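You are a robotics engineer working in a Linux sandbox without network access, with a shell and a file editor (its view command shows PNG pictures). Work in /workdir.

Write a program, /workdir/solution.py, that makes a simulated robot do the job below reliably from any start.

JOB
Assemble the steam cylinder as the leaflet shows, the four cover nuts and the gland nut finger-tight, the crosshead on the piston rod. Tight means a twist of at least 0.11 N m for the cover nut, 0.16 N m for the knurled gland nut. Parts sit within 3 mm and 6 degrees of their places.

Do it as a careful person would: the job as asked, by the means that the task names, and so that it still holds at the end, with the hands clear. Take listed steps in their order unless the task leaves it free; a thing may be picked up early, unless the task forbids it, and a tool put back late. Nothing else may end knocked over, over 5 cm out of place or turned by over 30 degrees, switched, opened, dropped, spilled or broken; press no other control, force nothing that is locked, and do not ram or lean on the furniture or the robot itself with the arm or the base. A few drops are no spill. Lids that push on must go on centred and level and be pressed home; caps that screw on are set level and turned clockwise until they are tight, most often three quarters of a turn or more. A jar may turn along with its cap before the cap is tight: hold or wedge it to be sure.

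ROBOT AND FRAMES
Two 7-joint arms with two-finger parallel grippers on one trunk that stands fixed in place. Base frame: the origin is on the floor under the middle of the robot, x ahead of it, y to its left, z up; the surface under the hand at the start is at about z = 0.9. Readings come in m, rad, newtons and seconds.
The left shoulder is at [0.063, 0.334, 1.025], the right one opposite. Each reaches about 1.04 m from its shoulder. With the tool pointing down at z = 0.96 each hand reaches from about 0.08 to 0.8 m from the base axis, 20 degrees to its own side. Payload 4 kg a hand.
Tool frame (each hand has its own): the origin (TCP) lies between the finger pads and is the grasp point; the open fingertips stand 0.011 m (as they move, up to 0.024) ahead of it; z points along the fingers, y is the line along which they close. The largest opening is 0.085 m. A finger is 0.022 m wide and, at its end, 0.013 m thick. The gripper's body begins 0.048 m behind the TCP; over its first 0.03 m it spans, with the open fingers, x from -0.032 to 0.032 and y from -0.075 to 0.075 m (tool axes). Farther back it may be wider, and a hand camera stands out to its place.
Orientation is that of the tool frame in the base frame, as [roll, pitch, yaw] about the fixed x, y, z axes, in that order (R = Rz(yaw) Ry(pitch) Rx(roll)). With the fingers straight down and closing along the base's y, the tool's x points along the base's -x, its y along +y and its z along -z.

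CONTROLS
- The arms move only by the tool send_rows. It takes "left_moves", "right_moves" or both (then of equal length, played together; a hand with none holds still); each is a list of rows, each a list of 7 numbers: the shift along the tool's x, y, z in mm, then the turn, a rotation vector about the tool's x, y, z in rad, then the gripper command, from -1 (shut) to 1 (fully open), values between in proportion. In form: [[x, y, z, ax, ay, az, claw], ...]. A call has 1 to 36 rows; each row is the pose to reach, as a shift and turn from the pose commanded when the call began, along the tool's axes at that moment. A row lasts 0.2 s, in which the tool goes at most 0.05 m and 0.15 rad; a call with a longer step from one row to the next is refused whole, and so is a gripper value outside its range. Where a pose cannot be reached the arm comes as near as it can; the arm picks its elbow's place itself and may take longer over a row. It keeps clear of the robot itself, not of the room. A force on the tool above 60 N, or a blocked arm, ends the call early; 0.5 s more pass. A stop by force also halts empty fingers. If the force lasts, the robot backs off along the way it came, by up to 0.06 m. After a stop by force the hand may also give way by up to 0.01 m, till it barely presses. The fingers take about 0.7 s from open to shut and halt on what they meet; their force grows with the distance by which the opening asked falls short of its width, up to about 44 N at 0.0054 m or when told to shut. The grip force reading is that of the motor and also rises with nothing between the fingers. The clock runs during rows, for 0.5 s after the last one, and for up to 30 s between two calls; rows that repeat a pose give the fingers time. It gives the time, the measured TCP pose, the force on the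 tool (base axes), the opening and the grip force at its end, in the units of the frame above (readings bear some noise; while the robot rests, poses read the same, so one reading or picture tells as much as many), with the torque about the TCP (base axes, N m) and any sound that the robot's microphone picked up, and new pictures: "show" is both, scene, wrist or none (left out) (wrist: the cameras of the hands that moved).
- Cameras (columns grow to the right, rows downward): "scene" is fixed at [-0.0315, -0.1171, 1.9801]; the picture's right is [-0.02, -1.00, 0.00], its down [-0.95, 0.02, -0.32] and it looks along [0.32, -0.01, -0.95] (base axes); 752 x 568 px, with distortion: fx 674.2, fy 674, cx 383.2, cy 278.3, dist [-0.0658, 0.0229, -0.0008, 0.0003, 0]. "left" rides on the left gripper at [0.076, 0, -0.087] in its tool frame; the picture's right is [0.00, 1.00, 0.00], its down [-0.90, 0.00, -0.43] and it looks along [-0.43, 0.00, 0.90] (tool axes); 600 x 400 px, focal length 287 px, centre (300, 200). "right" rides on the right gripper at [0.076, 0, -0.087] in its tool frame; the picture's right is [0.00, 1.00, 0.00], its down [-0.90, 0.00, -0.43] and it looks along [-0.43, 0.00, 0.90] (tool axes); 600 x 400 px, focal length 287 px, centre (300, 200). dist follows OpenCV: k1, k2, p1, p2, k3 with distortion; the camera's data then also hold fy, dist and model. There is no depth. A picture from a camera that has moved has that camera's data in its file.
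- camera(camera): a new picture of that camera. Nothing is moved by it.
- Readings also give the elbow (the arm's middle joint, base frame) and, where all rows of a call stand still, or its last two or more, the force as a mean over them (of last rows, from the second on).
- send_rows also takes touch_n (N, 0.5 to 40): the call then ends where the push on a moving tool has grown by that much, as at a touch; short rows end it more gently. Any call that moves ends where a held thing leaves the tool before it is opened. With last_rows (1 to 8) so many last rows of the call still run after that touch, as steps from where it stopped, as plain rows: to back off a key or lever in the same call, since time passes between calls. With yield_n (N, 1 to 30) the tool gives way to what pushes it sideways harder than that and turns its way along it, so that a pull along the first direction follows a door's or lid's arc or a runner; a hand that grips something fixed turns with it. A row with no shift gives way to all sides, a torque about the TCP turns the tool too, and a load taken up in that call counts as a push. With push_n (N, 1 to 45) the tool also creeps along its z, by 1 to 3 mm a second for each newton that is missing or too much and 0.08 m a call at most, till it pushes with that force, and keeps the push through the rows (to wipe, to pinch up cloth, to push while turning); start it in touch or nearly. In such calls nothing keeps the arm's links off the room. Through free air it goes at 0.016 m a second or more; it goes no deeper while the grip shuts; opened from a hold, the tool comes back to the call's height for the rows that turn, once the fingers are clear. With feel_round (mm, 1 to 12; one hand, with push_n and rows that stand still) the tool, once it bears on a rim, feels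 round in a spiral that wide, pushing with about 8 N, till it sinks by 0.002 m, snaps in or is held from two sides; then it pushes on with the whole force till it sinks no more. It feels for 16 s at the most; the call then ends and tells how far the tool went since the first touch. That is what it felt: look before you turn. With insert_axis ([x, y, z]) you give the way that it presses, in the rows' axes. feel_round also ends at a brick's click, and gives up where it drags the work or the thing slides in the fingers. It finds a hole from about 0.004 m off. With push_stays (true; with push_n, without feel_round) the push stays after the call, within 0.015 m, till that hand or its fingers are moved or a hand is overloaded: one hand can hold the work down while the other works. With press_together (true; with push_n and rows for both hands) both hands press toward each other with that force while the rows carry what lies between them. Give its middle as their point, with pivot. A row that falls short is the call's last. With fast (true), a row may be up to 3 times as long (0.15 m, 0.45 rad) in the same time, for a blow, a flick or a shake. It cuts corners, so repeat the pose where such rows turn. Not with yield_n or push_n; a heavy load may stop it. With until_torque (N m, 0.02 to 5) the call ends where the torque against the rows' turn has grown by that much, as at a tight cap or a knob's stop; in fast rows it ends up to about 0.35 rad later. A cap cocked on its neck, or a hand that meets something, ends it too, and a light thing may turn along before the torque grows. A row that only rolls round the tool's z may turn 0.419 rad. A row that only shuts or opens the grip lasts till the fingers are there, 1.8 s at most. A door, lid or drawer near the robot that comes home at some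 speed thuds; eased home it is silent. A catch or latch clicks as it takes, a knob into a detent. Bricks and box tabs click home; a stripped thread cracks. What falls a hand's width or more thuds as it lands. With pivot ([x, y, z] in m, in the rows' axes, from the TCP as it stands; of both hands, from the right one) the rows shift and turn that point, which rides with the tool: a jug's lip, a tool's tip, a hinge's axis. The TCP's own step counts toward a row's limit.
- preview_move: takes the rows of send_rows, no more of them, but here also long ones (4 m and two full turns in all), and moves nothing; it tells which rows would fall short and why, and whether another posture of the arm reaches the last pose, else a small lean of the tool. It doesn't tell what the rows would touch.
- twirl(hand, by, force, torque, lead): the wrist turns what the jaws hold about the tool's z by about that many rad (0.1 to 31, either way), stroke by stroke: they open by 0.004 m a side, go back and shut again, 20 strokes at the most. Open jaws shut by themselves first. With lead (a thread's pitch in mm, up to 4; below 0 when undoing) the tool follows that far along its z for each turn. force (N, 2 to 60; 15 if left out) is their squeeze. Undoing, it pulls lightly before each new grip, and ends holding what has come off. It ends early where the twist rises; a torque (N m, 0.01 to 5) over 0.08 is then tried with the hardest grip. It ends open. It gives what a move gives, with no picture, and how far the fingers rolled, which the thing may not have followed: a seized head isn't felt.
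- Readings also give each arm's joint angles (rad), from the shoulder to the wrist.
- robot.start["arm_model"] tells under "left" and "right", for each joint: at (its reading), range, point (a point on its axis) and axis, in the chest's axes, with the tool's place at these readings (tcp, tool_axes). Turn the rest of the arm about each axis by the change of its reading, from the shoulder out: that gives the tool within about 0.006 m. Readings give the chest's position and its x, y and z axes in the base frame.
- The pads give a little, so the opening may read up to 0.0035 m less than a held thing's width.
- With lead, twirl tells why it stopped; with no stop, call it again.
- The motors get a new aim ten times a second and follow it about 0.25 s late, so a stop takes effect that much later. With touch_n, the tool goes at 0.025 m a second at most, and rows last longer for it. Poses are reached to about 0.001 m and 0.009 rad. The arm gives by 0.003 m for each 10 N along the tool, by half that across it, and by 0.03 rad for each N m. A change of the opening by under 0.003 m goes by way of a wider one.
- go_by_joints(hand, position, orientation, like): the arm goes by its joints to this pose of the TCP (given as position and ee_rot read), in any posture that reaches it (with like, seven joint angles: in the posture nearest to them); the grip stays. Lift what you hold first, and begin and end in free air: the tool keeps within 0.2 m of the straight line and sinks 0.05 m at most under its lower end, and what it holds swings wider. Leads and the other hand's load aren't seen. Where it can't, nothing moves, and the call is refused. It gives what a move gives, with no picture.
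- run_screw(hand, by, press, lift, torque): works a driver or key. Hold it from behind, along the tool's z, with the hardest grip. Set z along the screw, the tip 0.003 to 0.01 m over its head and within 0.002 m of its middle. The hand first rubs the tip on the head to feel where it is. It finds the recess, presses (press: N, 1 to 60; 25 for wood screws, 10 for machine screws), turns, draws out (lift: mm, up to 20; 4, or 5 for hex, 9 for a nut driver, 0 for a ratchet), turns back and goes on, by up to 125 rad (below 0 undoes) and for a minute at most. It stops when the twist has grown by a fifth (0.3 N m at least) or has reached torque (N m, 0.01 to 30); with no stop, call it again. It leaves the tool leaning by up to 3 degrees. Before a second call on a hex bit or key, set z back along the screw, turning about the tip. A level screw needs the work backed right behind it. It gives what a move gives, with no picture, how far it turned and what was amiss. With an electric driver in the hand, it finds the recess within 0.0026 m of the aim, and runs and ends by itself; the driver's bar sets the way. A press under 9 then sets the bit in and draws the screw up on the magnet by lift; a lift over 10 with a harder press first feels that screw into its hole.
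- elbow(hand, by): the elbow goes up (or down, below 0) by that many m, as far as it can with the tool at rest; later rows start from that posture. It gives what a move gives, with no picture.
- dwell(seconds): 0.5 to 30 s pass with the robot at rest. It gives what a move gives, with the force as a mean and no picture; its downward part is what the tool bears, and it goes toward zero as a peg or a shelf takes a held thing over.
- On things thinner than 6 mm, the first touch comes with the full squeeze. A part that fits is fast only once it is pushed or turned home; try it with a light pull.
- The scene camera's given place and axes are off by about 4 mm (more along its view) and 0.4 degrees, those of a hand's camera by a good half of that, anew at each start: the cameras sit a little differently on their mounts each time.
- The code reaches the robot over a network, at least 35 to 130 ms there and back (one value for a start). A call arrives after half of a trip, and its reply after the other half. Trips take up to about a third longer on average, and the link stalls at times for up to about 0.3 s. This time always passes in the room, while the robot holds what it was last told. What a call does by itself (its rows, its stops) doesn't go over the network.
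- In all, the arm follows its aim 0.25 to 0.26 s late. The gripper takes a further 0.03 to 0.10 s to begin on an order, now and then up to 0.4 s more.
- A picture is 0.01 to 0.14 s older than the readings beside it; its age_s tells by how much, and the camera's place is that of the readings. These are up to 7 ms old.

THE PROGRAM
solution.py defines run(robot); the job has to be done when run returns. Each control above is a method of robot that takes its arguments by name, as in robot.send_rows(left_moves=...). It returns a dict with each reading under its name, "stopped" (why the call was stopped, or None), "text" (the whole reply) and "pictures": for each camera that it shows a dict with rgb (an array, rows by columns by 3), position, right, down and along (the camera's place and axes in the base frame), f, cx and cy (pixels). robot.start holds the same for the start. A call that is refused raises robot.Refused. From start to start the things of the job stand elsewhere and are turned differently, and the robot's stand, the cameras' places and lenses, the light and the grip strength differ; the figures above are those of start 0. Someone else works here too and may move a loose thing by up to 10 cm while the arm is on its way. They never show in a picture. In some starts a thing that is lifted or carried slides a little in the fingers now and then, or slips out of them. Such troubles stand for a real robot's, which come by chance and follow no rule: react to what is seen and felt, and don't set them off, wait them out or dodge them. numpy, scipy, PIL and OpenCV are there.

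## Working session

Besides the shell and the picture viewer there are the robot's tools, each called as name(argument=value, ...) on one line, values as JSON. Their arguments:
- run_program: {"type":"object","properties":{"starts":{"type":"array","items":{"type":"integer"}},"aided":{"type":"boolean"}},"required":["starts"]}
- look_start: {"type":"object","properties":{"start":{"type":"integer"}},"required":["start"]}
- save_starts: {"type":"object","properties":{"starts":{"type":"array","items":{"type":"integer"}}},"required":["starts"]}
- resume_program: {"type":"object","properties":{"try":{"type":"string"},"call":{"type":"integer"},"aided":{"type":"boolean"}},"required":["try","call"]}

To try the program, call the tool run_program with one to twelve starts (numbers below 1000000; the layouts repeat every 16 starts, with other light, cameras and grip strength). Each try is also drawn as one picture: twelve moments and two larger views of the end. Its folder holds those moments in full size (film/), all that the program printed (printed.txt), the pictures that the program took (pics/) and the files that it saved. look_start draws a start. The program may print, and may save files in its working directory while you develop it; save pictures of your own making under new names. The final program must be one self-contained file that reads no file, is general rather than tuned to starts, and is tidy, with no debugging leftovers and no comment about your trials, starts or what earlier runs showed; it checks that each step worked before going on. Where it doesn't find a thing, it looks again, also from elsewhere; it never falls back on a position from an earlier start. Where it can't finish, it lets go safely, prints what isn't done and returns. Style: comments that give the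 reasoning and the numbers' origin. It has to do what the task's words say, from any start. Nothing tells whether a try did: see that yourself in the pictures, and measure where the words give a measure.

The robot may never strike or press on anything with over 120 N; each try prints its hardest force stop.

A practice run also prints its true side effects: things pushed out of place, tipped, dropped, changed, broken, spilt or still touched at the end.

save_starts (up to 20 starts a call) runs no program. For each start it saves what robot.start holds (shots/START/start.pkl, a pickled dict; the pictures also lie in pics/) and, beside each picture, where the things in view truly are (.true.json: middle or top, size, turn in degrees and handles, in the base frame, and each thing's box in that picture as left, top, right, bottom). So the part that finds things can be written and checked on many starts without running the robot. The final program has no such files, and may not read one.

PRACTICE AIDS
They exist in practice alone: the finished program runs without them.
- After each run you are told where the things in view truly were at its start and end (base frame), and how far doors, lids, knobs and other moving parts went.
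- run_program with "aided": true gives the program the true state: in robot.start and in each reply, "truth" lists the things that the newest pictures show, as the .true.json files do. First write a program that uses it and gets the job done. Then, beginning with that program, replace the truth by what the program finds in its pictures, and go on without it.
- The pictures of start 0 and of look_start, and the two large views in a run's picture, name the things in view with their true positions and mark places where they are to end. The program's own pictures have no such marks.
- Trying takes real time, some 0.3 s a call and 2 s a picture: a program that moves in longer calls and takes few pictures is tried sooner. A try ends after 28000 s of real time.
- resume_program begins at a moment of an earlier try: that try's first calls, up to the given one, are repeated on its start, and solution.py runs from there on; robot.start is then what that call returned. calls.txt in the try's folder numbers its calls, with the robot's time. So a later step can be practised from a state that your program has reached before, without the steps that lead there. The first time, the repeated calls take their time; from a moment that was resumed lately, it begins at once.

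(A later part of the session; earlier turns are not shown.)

run_program(starts=[400,401,402,403,404,405,406,407,412,413,414,415])

```text
start 400: the program ran to its end; ended at 1509 s after 825 calls; force stops 0; side effects: none; picture: runs/047_start400/film.png
truly, at the start (base frame, m): piston with rod middle [0.52, -0.01, 0.972], turned 79.0 degrees; copper gasket middle [0.308, 0.263, 0.915], turned -93.0 degrees; back cover middle [0.509, 0.263, 0.922], turned 39.0 degrees; neck bush middle [0.303, -0.117, 0.912], turned 125.0 degrees; packing ring middle [0.529, 0.057, 0.904], turned 37.0 degrees; packing ring middle [0.423, 0.0, 0.911], turned 14.0 degrees; crosshead middle [0.36, -0.299, 0.927], turned -66.0 degrees; cover nut middle [0.28, 0.039, 0.904], turned 175.0 degrees; cover nut middle [0.287, -0.216, 0.912], turned -142.0 degrees; cover nut middle [0.276, -0.452, 0.904], turned 173.0 degrees; cover nut middle [0.269, 0.114, 0.904], turned 29.0 degrees; knurled gland nut middle [0.335, -0.395, 0.908], turned 69.0 degrees; cylinder leaflet middle [0.502, -0.28, 1.033], turned -90.0 degrees; ink pad middle [0.686, -0.09, 0.908], turned -90.0 degrees; job card middle [0.686, 0.08, 0.9], turned -84.0 degrees; chip brush middle [0.386, -0.66, 0.908], turned 5.0 degrees
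truly, at the end (base frame, m): copper gasket middle [0.405, 0.079, 1.001], turned -90.0 degrees; back cover middle [0.406, 0.081, 1.02], turned 0.0 degrees; crosshead middle [0.405, 0.081, 1.078], turned 90.0 degrees; cover nut middle [0.371, 0.115, 1.017], turned 147.0 degrees; cover nut middle [0.441, 0.045, 1.017], turned 147.0 degrees; cover nut middle [0.371, 0.045, 1.017], turned 180.0 degrees; knurled gland nut middle [0.406, 0.081, 1.041], turned 178.0 degrees; chip brush middle [0.386, -0.66, 0.908], turned 5.0 degrees
truly, parts that move: vice jaw slides from 0 (shut) to 80 (open) mm: 0 at the start, 0 to 0 on the way, 0 at the end; vice screw bar turns from 0 (shut) to 200 (open) degrees: 0 at the start, 0 to 0 on the way, 0 at the end; second fitting bench drawer slides from 0 (shut) to 445 (open) mm: 0 at the start, 0 to 0 on the way, 0 at the end
done: finding the things
done: gasket
done: piston
done: room round the cylinder
done: back cover
done: cover nut 1
done: cover nut 2
trying again: the cover nut is not where it was
done: cover nut 3
trying again: the right arm was stopped on its way: stopped in row 5 (right hand): the held thing left the tool; the commanded pose is now the measured one
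done: cover nut 4
done: neck bush
done: packing ring 1
done: packing ring 2
done: gland nut
done: crosshead

start 401: the program ran to its end; ended at 1464 s after 805 calls; force stops 0; side effects: none; picture: runs/047_start401/film.png
truly, at the start (base frame, m): piston with rod middle [0.539, 0.337, 0.972], turned -7.0 degrees; copper gasket middle [0.261, 0.41, 0.915], turned -90.0 degrees; back cover middle [0.472, 0.562, 0.922], turned -148.0 degrees; neck bush middle [0.372, 0.127, 0.904], turned 166.0 degrees; packing ring middle [0.491, 0.152, 0.904], turned -44.0 degrees; packing ring middle [0.481, 0.203, 0.904], turned 169.0 degrees; crosshead middle [0.222, -0.3, 0.927], turned 2.0 degrees; cover nut middle [0.326, -0.01, 0.904], turned 100.0 degrees; cover nut middle [0.307, 0.045, 0.912], turned -120.0 degrees; cover nut middle [0.242, 0.235, 0.904], turned -115.0 degrees; cover nut middle [0.268, -0.081, 0.912], turned 121.0 degrees; knurled gland nut middle [0.221, -0.201, 0.908], turned 147.0 degrees; cylinder leaflet middle [0.452, -0.13, 1.033], turned -90.0 degrees; rubber stamp middle [0.636, -0.07, 0.939], turned -90.0 degrees; ink pad middle [0.636, 0.06, 0.908], turned -90.0 degrees; second fitting bench drawer middle [0.368, -0.073, 0.777], slid to 0.0 (shut 0.0, open 0.445)
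truly, at the end (base frame, m): copper gasket middle [0.356, 0.23, 1.001], turned -180.0 degrees; back cover middle [0.356, 0.231, 1.02], turned -180.0 degrees; crosshead middle [0.356, 0.231, 1.078], turned 90.0 degrees; cover nut middle [0.321, 0.265, 1.017], turned -94.0 degrees; cover nut middle [0.321, 0.195, 1.017], turned -59.0 degrees; cover nut middle [0.391, 0.265, 1.017], turned -62.0 degrees; cover nut middle [0.391, 0.195, 1.017], turned 147.0 degrees; knurled gland nut middle [0.356, 0.231, 1.041], turned -77.0 degrees; vice jaw middle [0.161, 0.67, 0.97], slid to 0.0 (shut 0.0, open 0.08); vice screw bar middle [0.086, 0.67, 0.946], turned to 0.0 degrees (shut 0.0, open 200.0); chip brush middle [0.336, -0.51, 0.908], turned 5.0 degrees; safety goggles middle [0.286, -0.77, 0.937], turned -80.0 degrees; bench grinder wheels middle [0.536, -0.77, 1.025], turned to 0.0 degrees (shut 0.0, open 180.0)
truly, parts that move: second fitting bench drawer slides from 0 (shut) to 445 (open) mm: 0 at the start, 0 to 0 on the way, 0 at the end; vice jaw slides from 0 (shut) to 80 (open) mm: 0 at the start, 0 to 0 on the way, 0 at the end; bench grinder wheels turns from 0 (shut) to 180 (open) degrees: 0 at the start, 0 to 0 on the way, 0 at the end; left fitting bench drawer slides from 0 (shut) to 445 (open) mm: 0 at the start, 0 to 0 on the way, 0 at the end; vice screw bar turns from 0 (shut) to 200 (open) degrees: 0 at the start, 0 to 0 on the way, 0 at the end
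done: finding the things
trying again: the left arm was stopped on its way: stopped in row 7 (left hand): the held thing left the tool; the commanded pose is now the measured one
trying again: the fingers shut to 0 mm on the gasket
trying again: the fingers shut to 0 mm on the gasket
done: gasket
done: piston
done: room round the cylinder
done: back cover
done: cover nut 1
done: cover nut 2
done: cover nut 3
done: cover nut 4
done: neck bush
done: packing ring 1
done: packing ring 2
done: gland nut
done: crosshead

start 402: the program ran to its end; ended at 1396 s after 784 calls; force stops 0; side effects: none; picture: runs/047_start402/film.png
truly, at the start (base frame, m): piston with rod middle [0.489, 0.339, 0.972], turned -61.0 degrees; copper gasket middle [0.261, 0.41, 0.915], turned -90.0 degrees; back cover middle [0.472, 0.594, 0.922], turned -6.0 degrees; neck bush middle [0.305, -0.206, 0.904], turned -103.0 degrees; packing ring middle [0.209, 0.218, 0.904], turned 24.0 degrees; packing ring middle [0.321, -0.151, 0.904], turned 133.0 degrees; crosshead middle [0.338, 0.048, 0.926], turned -1.0 degrees; cover nut middle [0.207, 0.138, 0.904], turned 96.0 degrees; cover nut middle [0.264, -0.083, 0.912], turned 154.0 degrees; cover nut middle [0.369, 0.149, 0.909], turned -84.0 degrees; knurled gland nut middle [0.251, -0.181, 0.908], turned -94.0 degrees; cylinder leaflet middle [0.456, -0.132, 1.033], turned -91.0 degrees; job card middle [0.636, 0.23, 0.9], turned -84.0 degrees; rubber stamp middle [0.636, -0.07, 0.939], turned -90.0 degrees; ink pad middle [0.636, 0.06, 0.908], turned -90.0 degrees; pipe wrench middle [0.803, -0.07, 1.241], turned -161.0 degrees
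truly, at the end (base frame, m): copper gasket middle [0.356, 0.23, 1.001], turned -180.0 degrees; back cover middle [0.356, 0.231, 1.02], turned 0.0 degrees; crosshead middle [0.356, 0.23, 1.078], turned -90.0 degrees; cover nut middle [0.321, 0.195, 1.017], turned 178.0 degrees; cover nut middle [0.321, 0.265, 1.017], turned 143.0 degrees; cover nut middle [0.391, 0.195, 1.017], turned -95.0 degrees; knurled gland nut middle [0.356, 0.231, 1.041], turned 97.0 degrees; vice jaw middle [0.161, 0.67, 0.97], slid to 0.0 (shut 0.0, open 0.08); vice screw bar middle [0.086, 0.67, 0.946], turned to 0.0 degrees (shut 0.0, open 200.0); chip brush middle [0.336, -0.51, 0.908], turned 5.0 degrees; safety goggles middle [0.286, -0.77, 0.937], turned -80.0 degrees; bench grinder wheels middle [0.536, -0.77, 1.025], turned to 0.0 degrees (shut 0.0, open 180.0)
truly, parts that move: bench grinder wheels turns from 0 (shut) to 180 (open) degrees: 0 at the start, 0 to 0 on the way, 0 at the end; second fitting bench drawer slides from 0 (shut) to 445 (open) mm: 0 at the start, 0 to 0 on the way, 0 at the end; vice jaw slides from 0 (shut) to 80 (open) mm: 0 at the start, 0 to 0 on the way, 0 at the end; left fitting bench drawer slides from 0 (shut) to 445 (open) mm: 0 at the start, 0 to 0 on the way, 0 at the end; vice screw bar turns from 0 (shut) to 200 (open) degrees: 0 at the start, 0 to 0 on the way, 0 at the end
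done: finding the things
done: gasket
done: piston
done: room round the cylinder
done: back cover
done: cover nut 1
done: cover nut 2
done: cover nut 3
done: cover nut 4
done: neck bush
done: packing ring 1
done: packing ring 2
done: gland nut
done: crosshead

start 403: the program ran to its end; ended at 1263 s after 767 calls; force stops 0; side effects: none; picture: runs/047_start403/film.png
truly, at the start (base frame, m): piston with rod middle [0.654, 0.279, 0.972], turned 107.0 degrees; copper gasket middle [0.411, 0.36, 0.915], turned -90.0 degrees; back cover middle [0.52, 0.538, 0.922], turned 75.0 degrees; neck bush middle [0.39, 0.126, 0.904], turned 162.0 degrees; packing ring middle [0.386, 0.213, 0.904], turned -58.0 degrees; packing ring middle [0.39, 0.01, 0.912], turned -38.0 degrees; crosshead middle [0.36, -0.236, 0.927], turned -153.0 degrees; cover nut middle [0.403, -0.079, 0.912], turned -176.0 degrees; cover nut middle [0.599, 0.073, 0.904], turned -40.0 degrees; cover nut middle [0.476, -0.125, 0.904], turned 2.0 degrees; cover nut middle [0.501, 0.07, 0.904], turned -126.0 degrees; knurled gland nut middle [0.424, -0.198, 0.908], turned -90.0 degrees; cylinder leaflet middle [0.602, -0.18, 1.033], turned -90.0 degrees; second fitting bench drawer middle [0.518, -0.123, 0.777], slid to 0.0 (shut 0.0, open 0.445)
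truly, at the end (base frame, m): copper gasket middle [0.506, 0.18, 1.001], turned -90.0 degrees; back cover middle [0.506, 0.181, 1.02], turned 0.0 degrees; crosshead middle [0.506, 0.18, 1.078], turned -90.0 degrees; cover nut middle [0.471, 0.145, 1.017], turned -1.0 degrees; cover nut middle [0.541, 0.145, 1.017], turned 145.0 degrees; cover nut middle [0.541, 0.215, 1.017], turned 57.0 degrees; knurled gland nut middle [0.506, 0.181, 1.041], turned 134.0 degrees; vice jaw middle [0.311, 0.62, 0.97], slid to 0.0 (shut 0.0, open 0.08); vice screw bar middle [0.236, 0.62, 0.946], turned to 0.0 degrees (shut 0.0, open 200.0); chip brush middle [0.486, -0.56, 0.908], turned 5.0 degrees; safety goggles middle [0.436, -0.82, 0.937], turned -80.0 degrees
truly, parts that move: second fitting bench drawer slides from 0 (shut) to 445 (open) mm: 0 at the start, 0 to 0 on the way, 0 at the end; vice jaw slides from 0 (shut) to 80 (open) mm: 0 at the start, 0 to 0 on the way, 0 at the end; vice screw bar turns from 0 (shut) to 200 (open) degrees: 0 at the start, 0 to 0 on the way, 0 at the end
done: finding the things
done: gasket
done: piston
done: room round the cylinder
done: back cover
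done: cover nut 1
done: cover nut 2
done: cover nut 3
done: cover nut 4
done: neck bush
done: packing ring 1
done: packing ring 2
done: gland nut
done: crosshead

start 404: the program ran to its end; ended at 1423 s after 788 calls; force stops 0; side effects: none; picture: runs/047_start404/film.png
truly, at the start (base frame, m): piston with rod middle [0.581, 0.219, 0.972], turned -134.0 degrees; copper gasket middle [0.311, 0.31, 0.915], turned -90.0 degrees; back cover middle [0.495, 0.417, 0.922], turned 144.0 degrees; neck bush middle [0.411, 0.262, 0.904], turned -63.0 degrees; packing ring middle [0.428, 0.02, 0.904], turned -156.0 degrees; packing ring middle [0.34, -0.291, 0.904], turned -12.0 degrees; crosshead middle [0.349, -0.22, 0.935], turned 61.0 degrees; cover nut middle [0.496, 0.235, 0.904], turned -168.0 degrees; cover nut middle [0.533, 0.107, 0.904], turned 172.0 degrees; cover nut middle [0.374, -0.149, 0.904], turned -129.0 degrees; cover nut middle [0.25, 0.03, 0.904], turned 10.0 degrees; knurled gland nut middle [0.279, -0.329, 0.908], turned 87.0 degrees; cylinder leaflet middle [0.502, -0.23, 1.033], turned -90.0 degrees; ink pad middle [0.686, -0.04, 0.908], turned -90.0 degrees; rubber stamp middle [0.686, -0.17, 0.939], turned -90.0 degrees; second fitting bench drawer middle [0.417, -0.173, 0.777], slid to 0.0 (shut 0.0, open 0.445)
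truly, at the end (base frame, m): copper gasket middle [0.405, 0.13, 1.001], turned -90.0 degrees; back cover middle [0.406, 0.131, 1.02], turned 90.0 degrees; crosshead middle [0.406, 0.13, 1.078], turned 90.0 degrees; cover nut middle [0.371, 0.095, 1.017], turned 179.0 degrees; cover nut middle [0.441, 0.165, 1.017], turned -62.0 degrees; cover nut middle [0.441, 0.095, 1.017], turned 84.0 degrees; cover nut middle [0.371, 0.165, 1.017], turned -94.0 degrees; knurled gland nut middle [0.406, 0.131, 1.041], turned -84.0 degrees; vice jaw middle [0.211, 0.57, 0.97], slid to 0.0 (shut 0.0, open 0.08); vice screw bar middle [0.136, 0.57, 0.946], turned to 0.0 degrees (shut 0.0, open 200.0); chip brush middle [0.386, -0.61, 0.908], turned 5.0 degrees; safety goggles middle [0.336, -0.87, 0.937], turned -80.0 degrees
truly, parts that move: second fitting bench drawer slides from 0 (shut) to 445 (open) mm: 0 at the start, 0 to 0 on the way, 0 at the end; vice jaw slides from 0 (shut) to 80 (open) mm: 0 at the start, 0 to 0 on the way, 0 at the end; vice screw bar turns from 0 (shut) to 200 (open) degrees: 0 at the start, 0 to 0 on the way, 0 at the end; left fitting bench drawer slides from 0 (shut) to 445 (open) mm: 0 at the start, 0 to 0 on the way, 0 at the end
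done: finding the things
done: gasket
done: piston
done: room round the cylinder
done: back cover
done: cover nut 1
done: cover nut 2
done: cover nut 3
done: cover nut 4
done: neck bush
done: packing ring 1
trying again: the packing ring is not where it was
done: packing ring 2
done: gland nut
done: crosshead

start 405: the program ran to its end; ended at 1461 s after 871 calls; force stops 0; side effects: none; picture: runs/047_start405/film.png
truly, at the start (base frame, m): piston with rod middle [0.642, 0.25, 0.972], turned -154.0 degrees; copper gasket middle [0.347, 0.259, 0.915], turned -92.0 degrees; back cover middle [0.54, 0.383, 0.922], turned 81.0 degrees; neck bush middle [0.311, 0.139, 0.904], turned -127.0 degrees; packing ring middle [0.606, 0.02, 0.904], turned 138.0 degrees; packing ring middle [0.414, -0.315, 0.904], turned -171.0 degrees; crosshead middle [0.396, -0.258, 0.935], turned 37.0 degrees; cover nut middle [0.425, -0.155, 0.904], turned 111.0 degrees; cover nut middle [0.389, 0.148, 0.914], turned -33.0 degrees; cover nut middle [0.342, -0.175, 0.912], turned 24.0 degrees; cover nut middle [0.389, -0.419, 0.904], turned -169.0 degrees; knurled gland nut middle [0.318, -0.333, 0.908], turned 143.0 degrees; cylinder leaflet middle [0.552, -0.28, 1.033], turned -90.0 degrees; second fitting bench drawer middle [0.468, -0.223, 0.777], slid to 0.0 (shut 0.0, open 0.445); vice jaw middle [0.261, 0.52, 0.97], slid to 0.0 (shut 0.0, open 0.08)
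truly, at the end (base frame, m): copper gasket middle [0.456, 0.08, 1.001], turned -90.0 degrees; back cover middle [0.456, 0.08, 1.02], turned 90.0 degrees; crosshead middle [0.456, 0.08, 1.078], turned 90.0 degrees; cover nut middle [0.421, 0.045, 1.017], turned -2.0 degrees; cover nut middle [0.421, 0.115, 1.017], turned -35.0 degrees; cover nut middle [0.491, 0.045, 1.017], turned -96.0 degrees; knurled gland nut middle [0.456, 0.08, 1.041], turned -118.0 degrees; vice jaw middle [0.261, 0.52, 0.97], slid to 0.0 (shut 0.0, open 0.08); vice screw bar middle [0.186, 0.52, 0.946], turned to 0.0 degrees (shut 0.0, open 200.0); chip brush middle [0.436, -0.66, 0.908], turned 5.0 degrees
truly, parts that move: second fitting bench drawer slides from 0 (shut) to 445 (open) mm: 0 at the start, 0 to 0 on the way, 0 at the end; vice jaw slides from 0 (shut) to 80 (open) mm: 0 at the start, 0 to 0 on the way, 0 at the end; vice screw bar turns from 0 (shut) to 200 (open) degrees: 0 at the start, 0 to 0 on the way, 0 at the end
done: finding the things
done: gasket
done: piston
done: room round the cylinder
trying again: the fingers shut to 0 mm on the back cover
done: back cover
done: cover nut 1
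done: cover nut 2
done: cover nut 3
done: cover nut 4
done: neck bush
done: packing ring 1
done: packing ring 2
done: gland nut
done: crosshead

start 406: the program ran to its end; ended at 1626 s after 808 calls; force stops 0; side effects: none; picture: runs/047_start406/film.png
truly, at the start (base frame, m): piston with rod middle [0.469, 0.219, 0.972], turned 120.0 degrees; copper gasket middle [0.261, 0.31, 0.915], turned -90.0 degrees; back cover middle [0.474, 0.381, 0.922], turned -13.0 degrees; neck bush middle [0.204, 0.058, 0.904], turned 138.0 degrees; packing ring middle [0.231, 0.207, 0.904], turned -102.0 degrees; packing ring middle [0.297, -0.317, 0.904], turned 102.0 degrees; crosshead middle [0.303, -0.248, 0.927], turned 86.0 degrees; cover nut middle [0.245, -0.164, 0.912], turned 145.0 degrees; cover nut middle [0.353, 0.056, 0.914], turned -125.0 degrees; cover nut middle [0.21, 0.143, 0.904], turned 81.0 degrees; cover nut middle [0.291, -0.388, 0.904], turned -132.0 degrees; knurled gland nut middle [0.204, -0.288, 0.908], turned 102.0 degrees; cylinder leaflet middle [0.452, -0.23, 1.033], turned -90.0 degrees; ink pad middle [0.636, -0.04, 0.908], turned -90.0 degrees; rubber stamp middle [0.636, -0.17, 0.939], turned -90.0 degrees; second fitting bench drawer middle [0.367, -0.173, 0.777], slid to 0.0 (shut 0.0, open 0.445)
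truly, at the end (base frame, m): piston with rod middle [0.356, 0.13, 0.995], turned 87.0 degrees; copper gasket middle [0.356, 0.13, 1.001], turned -90.0 degrees; back cover middle [0.356, 0.131, 1.02], turned -90.0 degrees; packing ring middle [0.356, 0.13, 1.03], turned -99.0 degrees; packing ring middle [0.297, -0.317, 0.904], turned 102.0 degrees; crosshead middle [0.303, -0.248, 0.927], turned 86.0 degrees; cover nut middle [0.321, 0.165, 1.017], turned 86.0 degrees; cover nut middle [0.321, 0.095, 1.017], turned 0.0 degrees; cover nut middle [0.391, 0.095, 1.017], turned -35.0 degrees; knurled gland nut middle [0.204, -0.288, 0.908], turned 102.0 degrees; vice jaw middle [0.161, 0.57, 0.97], slid to 0.0 (shut 0.0, open 0.08); chip brush middle [0.336, -0.61, 0.908], turned 5.0 degrees; safety goggles middle [0.286, -0.87, 0.937], turned -80.0 degrees
truly, parts that move: second fitting bench drawer slides from 0 (shut) to 445 (open) mm: 0 at the start, 0 to 0 on the way, 0 at the end; vice jaw slides from 0 (shut) to 80 (open) mm: 0 at the start, 0 to 0 on the way, 0 at the end; left fitting bench drawer slides from 0 (shut) to 445 (open) mm: 0 at the start, 0 to 0 on the way, 0 at the end; vice screw bar turns from 0 (shut) to 200 (open) degrees: 0 at the start, 0 to 0 on the way, 0 at the end
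done: finding the things
done: gasket
done: piston
done: room round the cylinder
done: back cover
done: cover nut 1
done: cover nut 2
done: cover nut 3
done: cover nut 4
done: neck bush
done: packing ring 1
looking over the whole bench for a packing ring
looking over the whole bench for a packing ring
looking over the whole bench for a packing ring
looking over the whole bench for a packing ring
giving up: no packing ring is to be seen. Not done: packing ring 2, gland nut, crosshead

start 407: the program ran to its end; ended at 1430 s after 833 calls; force stops 0; side effects: none; picture: runs/047_start407/film.png
truly, at the start (base frame, m): piston with rod middle [0.533, 0.244, 0.972], turned -40.0 degrees; copper gasket middle [0.302, 0.358, 0.915], turned -86.0 degrees; back cover middle [0.478, 0.39, 0.922], turned 5.0 degrees; neck bush middle [0.43, 0.107, 0.914], turned -158.0 degrees; packing ring middle [0.259, 0.223, 0.904], turned -67.0 degrees; packing ring middle [0.359, -0.035, 0.912], turned -162.0 degrees; crosshead middle [0.334, -0.144, 0.935], turned -90.0 degrees; cover nut middle [0.272, 0.169, 0.904], turned -138.0 degrees; cover nut middle [0.381, 0.072, 0.904], turned -116.0 degrees; cover nut middle [0.304, -0.045, 0.912], turned -105.0 degrees; cover nut middle [0.287, -0.005, 0.912], turned -120.0 degrees; knurled gland nut middle [0.305, -0.311, 0.908], turned -164.0 degrees; cylinder leaflet middle [0.502, -0.18, 1.033], turned -90.0 degrees; job card middle [0.686, 0.18, 0.9], turned -84.0 degrees; rubber stamp middle [0.686, -0.12, 0.939], turned -90.0 degrees; steel parts dish middle [0.726, 0.35, 0.921], turned -90.0 degrees
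truly, at the end (base frame, m): copper gasket middle [0.405, 0.18, 1.001], turned -90.0 degrees; back cover middle [0.405, 0.18, 1.02], turned 0.0 degrees; crosshead middle [0.405, 0.18, 1.078], turned -90.0 degrees; cover nut middle [0.441, 0.215, 1.017], turned 115.0 degrees; cover nut middle [0.371, 0.145, 1.017], turned -61.0 degrees; cover nut middle [0.441, 0.145, 1.017], turned -95.0 degrees; cover nut middle [0.371, 0.215, 1.017], turned 145.0 degrees; knurled gland nut middle [0.405, 0.18, 1.041], turned -21.0 degrees; vice jaw middle [0.211, 0.62, 0.97], slid to 0.0 (shut 0.0, open 0.08); vice screw bar middle [0.136, 0.62, 0.946], turned to 0.0 degrees (shut 0.0, open 200.0); chip brush middle [0.386, -0.56, 0.908], turned 5.0 degrees; safety goggles middle [0.336, -0.82, 0.937], turned -80.0 degrees
truly, parts that move: second fitting bench drawer slides from 0 (shut) to 445 (open) mm: 0 at the start, 0 to 0 on the way, 0 at the end; vice jaw slides from 0 (shut) to 80 (open) mm: 0 at the start, 0 to 0 on the way, 0 at the end; vice screw bar turns from 0 (shut) to 200 (open) degrees: 0 at the start, 0 to 0 on the way, 0 at the end
done: finding the things
done: gasket
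done: piston
done: room round the cylinder
done: back cover
done: cover nut 1
done: cover nut 2
done: cover nut 3
done: cover nut 4
done: neck bush
done: packing ring 1
done: packing ring 2
done: gland nut
done: crosshead

start 412: the program ran to its end; ended at 1546 s after 861 calls; force stops 0; side effects: none; picture: runs/047_start412/film.png
truly, at the start (base frame, m): piston with rod middle [0.608, 0.169, 0.972], turned 16.0 degrees; copper gasket middle [0.361, 0.36, 0.915], turned -90.0 degrees; back cover middle [0.551, 0.463, 0.922], turned 144.0 degrees; neck bush middle [0.402, -0.243, 0.904], turned 4.0 degrees; packing ring middle [0.308, 0.188, 0.904], turned -95.0 degrees; packing ring middle [0.392, 0.085, 0.904], turned -106.0 degrees; crosshead middle [0.413, -0.311, 0.927], turned -110.0 degrees; cover nut middle [0.339, -0.343, 0.904], turned 50.0 degrees; cover nut middle [0.518, 0.141, 0.914], turned -173.0 degrees; cover nut middle [0.333, 0.136, 0.904], turned 122.0 degrees; cover nut middle [0.62, 0.102, 0.904], turned 84.0 degrees; knurled gland nut middle [0.33, -0.24, 0.908], turned 39.0 degrees; cylinder leaflet middle [0.552, -0.18, 1.033], turned -90.0 degrees
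truly, at the end (base frame, m): copper gasket middle [0.455, 0.18, 1.001], turned -90.0 degrees; back cover middle [0.455, 0.18, 1.02], turned 90.0 degrees; crosshead middle [0.455, 0.18, 1.078], turned -90.0 degrees; cover nut middle [0.491, 0.145, 1.017], turned 147.0 degrees; cover nut middle [0.421, 0.145, 1.017], turned -180.0 degrees; cover nut middle [0.421, 0.215, 1.017], turned -33.0 degrees; knurled gland nut middle [0.455, 0.18, 1.041], turned -122.0 degrees; vice jaw middle [0.261, 0.62, 0.97], slid to 0.0 (shut 0.0, open 0.08); vice screw bar middle [0.186, 0.62, 0.946], turned to 0.0 degrees (shut 0.0, open 200.0); chip brush middle [0.436, -0.56, 0.908], turned 5.0 degrees; safety goggles middle [0.386, -0.82, 0.937], turned -80.0 degrees
truly, parts that move: vice jaw slides from 0 (shut) to 80 (open) mm: 0 at the start, 0 to 0 on the way, 0 at the end; second fitting bench drawer slides from 0 (shut) to 445 (open) mm: 0 at the start, 0 to 0 on the way, 0 at the end; vice screw bar turns from 0 (shut) to 200 (open) degrees: 0 at the start, 0 to 0 on the way, 0 at the end
done: finding the things
done: gasket
done: piston
done: room round the cylinder
trying again: the back cover is not where it was
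done: back cover
done: cover nut 1
done: cover nut 2
done: cover nut 3
done: cover nut 4
done: neck bush
done: packing ring 1
done: packing ring 2
done: gland nut
done: crosshead

start 413: the program ran to its end; ended at 1597 s after 862 calls; force stops 0; side effects: none; picture: runs/047_start413/film.png
truly, at the start (base frame, m): piston with rod middle [0.544, 0.007, 0.972], turned 99.0 degrees; copper gasket middle [0.311, 0.21, 0.915], turned -90.0 degrees; back cover middle [0.52, 0.341, 0.922], turned -129.0 degrees; neck bush middle [0.525, 0.103, 0.904], turned 15.0 degrees; packing ring middle [0.294, 0.079, 0.904], turned 85.0 degrees; packing ring middle [0.267, -0.033, 0.904], turned -32.0 degrees; crosshead middle [0.312, -0.447, 0.927], turned 14.0 degrees; cover nut middle [0.468, -0.051, 0.909], turned -70.0 degrees; cover nut middle [0.309, -0.236, 0.912], turned 14.0 degrees; cover nut middle [0.313, -0.323, 0.912], turned 91.0 degrees; knurled gland nut middle [0.318, -0.377, 0.908], turned 6.0 degrees; cylinder leaflet middle [0.502, -0.33, 1.033], turned -90.0 degrees; job card middle [0.686, 0.03, 0.9], turned -84.0 degrees; rubber stamp middle [0.686, -0.27, 0.939], turned -90.0 degrees; ink pad middle [0.686, -0.14, 0.908], turned -90.0 degrees; ear defenders middle [0.846, 0.01, 1.318], turned 90.0 degrees
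truly, at the end (base frame, m): copper gasket middle [0.406, 0.03, 1.001], turned -91.0 degrees; back cover middle [0.406, 0.03, 1.02], turned -180.0 degrees; crosshead middle [0.406, 0.031, 1.078], turned 90.0 degrees; cover nut middle [0.441, 0.065, 1.017], turned 62.0 degrees; cover nut middle [0.371, -0.005, 1.017], turned 60.0 degrees; cover nut middle [0.371, 0.065, 1.017], turned -154.0 degrees; cover nut middle [0.441, -0.005, 1.017], turned 86.0 degrees; knurled gland nut middle [0.406, 0.03, 1.041], turned -35.0 degrees; vice jaw middle [0.211, 0.47, 0.97], slid to 0.0 (shut 0.0, open 0.08); vice screw bar middle [0.136, 0.47, 0.946], turned to 0.0 degrees (shut 0.0, open 200.0); chip brush middle [0.386, -0.71, 0.908], turned 5.0 degrees; cylinder leaflet middle [0.502, -0.33, 1.033], turned -90.0 degrees
truly, parts that move: vice jaw slides from 0 (shut) to 80 (open) mm: 0 at the start, 0 to 0 on the way, 0 at the end; vice screw bar turns from 0 (shut) to 200 (open) degrees: 0 at the start, 0 to 0 on the way, 0 at the end; second fitting bench drawer slides from 0 (shut) to 445 (open) mm: 0 at the start, 0 to 0 on the way, 0 at the end; left fitting bench drawer slides from 0 (shut) to 445 (open) mm: 0 at the start, 0 to 0 on the way, 0 at the end
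done: finding the things
done: gasket
done: piston
done: room round the cylinder
done: back cover
done: cover nut 1
done: cover nut 2
trying again: the cover nut is not where it was
done: cover nut 3
done: cover nut 4
done: neck bush
done: packing ring 1
done: packing ring 2
done: gland nut
done: crosshead

start 414: the program ran to its end; ended at 1295 s after 764 calls; force stops 0; side effects: none; picture: runs/047_start414/film.png
truly, at the start (base frame, m): piston with rod middle [0.581, 0.305, 0.972], turned 60.0 degrees; copper gasket middle [0.361, 0.36, 0.915], turned -90.0 degrees; back cover middle [0.54, 0.499, 0.922], turned -167.0 degrees; neck bush middle [0.345, -0.111, 0.912], turned 2.0 degrees; packing ring middle [0.405, -0.059, 0.912], turned -72.0 degrees; packing ring middle [0.399, 0.089, 0.904], turned 4.0 degrees; crosshead middle [0.598, 0.088, 0.927], turned -86.0 degrees; cover nut middle [0.312, 0.24, 0.904], turned 74.0 degrees; cover nut middle [0.359, 0.161, 0.904], turned 2.0 degrees; cover nut middle [0.342, 0.107, 0.904], turned 139.0 degrees; cover nut middle [0.362, -0.042, 0.912], turned -52.0 degrees; knurled gland nut middle [0.367, -0.259, 0.908], turned -2.0 degrees; cylinder leaflet middle [0.543, -0.173, 1.033], turned -90.0 degrees; rubber stamp middle [0.736, -0.12, 0.939], turned -90.0 degrees; vice jaw middle [0.261, 0.62, 0.97], slid to 0.0 (shut 0.0, open 0.08); ink pad middle [0.736, 0.01, 0.908], turned -90.0 degrees
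truly, at the end (base frame, m): back cover middle [0.456, 0.18, 1.02], turned 180.0 degrees; crosshead middle [0.456, 0.18, 1.078], turned -90.0 degrees; cover nut middle [0.421, 0.145, 1.017], turned 59.0 degrees; cover nut middle [0.421, 0.215, 1.017], turned -95.0 degrees; cover nut middle [0.491, 0.145, 1.017], turned -93.0 degrees; knurled gland nut middle [0.456, 0.18, 1.041], turned 132.0 degrees; vice jaw middle [0.261, 0.62, 0.97], slid to 0.0 (shut 0.0, open 0.08); vice screw bar middle [0.186, 0.62, 0.946], turned to 0.0 degrees (shut 0.0, open 200.0); chip brush middle [0.436, -0.56, 0.908], turned 5.0 degrees; safety goggles middle [0.386, -0.82, 0.937], turned -80.0 degrees
truly, parts that move: vice jaw slides from 0 (shut) to 80 (open) mm: 0 at the start, 0 to 0 on the way, 0 at the end; left fitting bench drawer slides from 0 (shut) to 445 (open) mm: 0 at the start, 0 to 0 on the way, 0 at the end; vice screw bar turns from 0 (shut) to 200 (open) degrees: 0 at the start, 0 to 0 on the way, 0 at the end; second fitting bench drawer slides from 0 (shut) to 445 (open) mm: 0 at the start, 0 to 0 on the way, 0 at the end
done: finding the things
done: gasket
done: piston
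trying again: the cover nut is not where it was
done: room round the cylinder
done: back cover
done: cover nut 1
done: cover nut 2
done: cover nut 3
done: cover nut 4
done: neck bush
done: packing ring 1
done: packing ring 2
done: gland nut
done: crosshead

start 415: the program ran to its end; ended at 1498 s after 847 calls; force stops 0; side effects: none; picture: runs/047_start415/film.png
truly, at the start (base frame, m): piston with rod middle [0.381, 0.333, 0.972], turned 175.0 degrees; copper gasket middle [0.361, 0.21, 0.915], turned -90.0 degrees; back cover middle [0.529, 0.262, 0.922], turned -135.0 degrees; neck bush middle [0.484, -0.073, 0.904], turned -145.0 degrees; packing ring middle [0.346, 0.052, 0.904], turned -38.0 degrees; packing ring middle [0.608, -0.067, 0.904], turned -101.0 degrees; crosshead middle [0.379, -0.364, 0.913], turned 11.0 degrees; cover nut middle [0.621, 0.065, 0.904], turned 134.0 degrees; cover nut middle [0.393, -0.415, 0.904], turned -37.0 degrees; cover nut middle [0.299, -0.031, 0.904], turned -176.0 degrees; cover nut middle [0.339, -0.03, 0.904], turned -55.0 degrees; knurled gland nut middle [0.315, -0.46, 0.908], turned 149.0 degrees; cylinder leaflet middle [0.552, -0.33, 1.033], turned -90.0 degrees
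truly, at the end (base frame, m): copper gasket middle [0.455, 0.031, 1.001], turned -90.0 degrees; back cover middle [0.456, 0.031, 1.02], turned 180.0 degrees; crosshead middle [0.456, 0.031, 1.078], turned 90.0 degrees; cover nut middle [0.421, 0.065, 1.017], turned 24.0 degrees; cover nut middle [0.491, -0.005, 1.017], turned 23.0 degrees; cover nut middle [0.421, -0.005, 1.017], turned -120.0 degrees; cover nut middle [0.491, 0.065, 1.017], turned 178.0 degrees; knurled gland nut middle [0.456, 0.031, 1.041], turned -120.0 degrees; vice jaw middle [0.261, 0.47, 0.97], slid to 0.0 (shut 0.0, open 0.08); vice screw bar middle [0.186, 0.47, 0.946], turned to 0.0 degrees (shut 0.0, open 200.0); chip brush middle [0.436, -0.71, 0.908], turned 5.0 degrees
truly, parts that move: vice jaw slides from 0 (shut) to 80 (open) mm: 0 at the start, 0 to 0 on the way, 0 at the end; vice screw bar turns from 0 (shut) to 200 (open) degrees: 0 at the start, 0 to 0 on the way, 0 at the end; second fitting bench drawer slides from 0 (shut) to 445 (open) mm: 0 at the start, 0 to 0 on the way, 0 at the end
done: finding the things
done: gasket
done: piston
done: room round the cylinder
done: back cover
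done: cover nut 1
done: cover nut 2
done: cover nut 3
done: cover nut 4
done: neck bush
done: packing ring 1
done: packing ring 2
done: gland nut
done: crosshead
```

```bash
cd /workdir && cat dev/t_spot.py && cat dev/rawrun.py && ls runs/047_start406 && ls runs/047_start406/pics | wc -l
```

```text
import sys,os,cv2,json,numpy as np
# usage: t_spot.py run x y z k0 k1 : crops round a place in pictures k0..k1
run=sys.argv[1]; c=np.array([*map(float,sys.argv[2:5])]); k0,k1=map(int,sys.argv[5:7]); size=150
L=sorted([f for f in os.listdir(f'runs/{run}/pics') if f.endswith('.png') and not f.startswith('000')],key=lambda f:int(f.split('_')[0]))
out=[]
for k,f in enumerate(L,1):
    if not k0<=k<=k1: continue
    j=json.load(open(f'runs/{run}/pics/{f[:-4]}.json')); d=c-j['position']; z=d@j['along']
    if z<0.05: continue
    u=j['f']*(d@j['right'])/z+j['cx']; v=j['f']*(d@j['down'])/z+j['cy']; h=j['f']*0.03/z
    if 0<u<600 and 0<v<400:
        im=cv2.imread(f'runs/{run}/pics/{f}'); M=np.array([[size/2/h,0,-(u-h)*size/2/h],[0,size/2/h,-(v-h)*size/2/h]])
        im=cv2.warpAffine(im,M,(size,size),flags=cv2.INTER_CUBIC); cv2.putText(im,f'{k} {z:.2f}',(2,14),0,0.5,(0,0,255),1); out.append(im)
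cols=10
while len(out)%cols: out.append(out[0]*0)
cv2.imwrite('v/m.png',np.vstack([np.hstack(out[i:i+cols]) for i in range(0,len(out),cols)]))
exec(open('/workdir/dev/stock.py').read())
def raw_views(run,j,ks,op=.0853):
    L=sorted([f for f in os.listdir(f'runs/{run}/pics') if f.endswith('.png') and not f.startswith('000')],key=lambda f:int(f.split('_')[0]))
    V=[]
    for k in ks:
        f=L[k-1]; d=json.load(open(f'runs/{run}/pics/{f[:-4]}.json')); d['rgb']=cv2.imread(f'runs/{run}/pics/{f}')[:,:,::-1].copy()
        side='left' if 'left' in f else 'right'
        v=View(d,getattr(j,side).lens,op if side=='left' else .0853); v.rgb,v.side,v.n=d['rgb'],side,k; V.append(v)
    return V
def raw_job(run,first=5):
    j=job_of(int(run.split('start')[1])%16)
    j.bench.things[:]=[t for t in j.bench.things if t.shape not in PARTS and t.shape is not STAND]
    for a in j.arms: a.lens.error=np.eye(4)
    V=raw_views(run,j,range(first,first+13))
    for side in('left','right'): assert calibrate([v for v in V if v.side==side],j.bench)
    j.measure(j.cylinder,[v for v in V if v.side=='left'])
    return j,V
calls.txt
film
film.png
pics
printed.txt
solution.py
278
```

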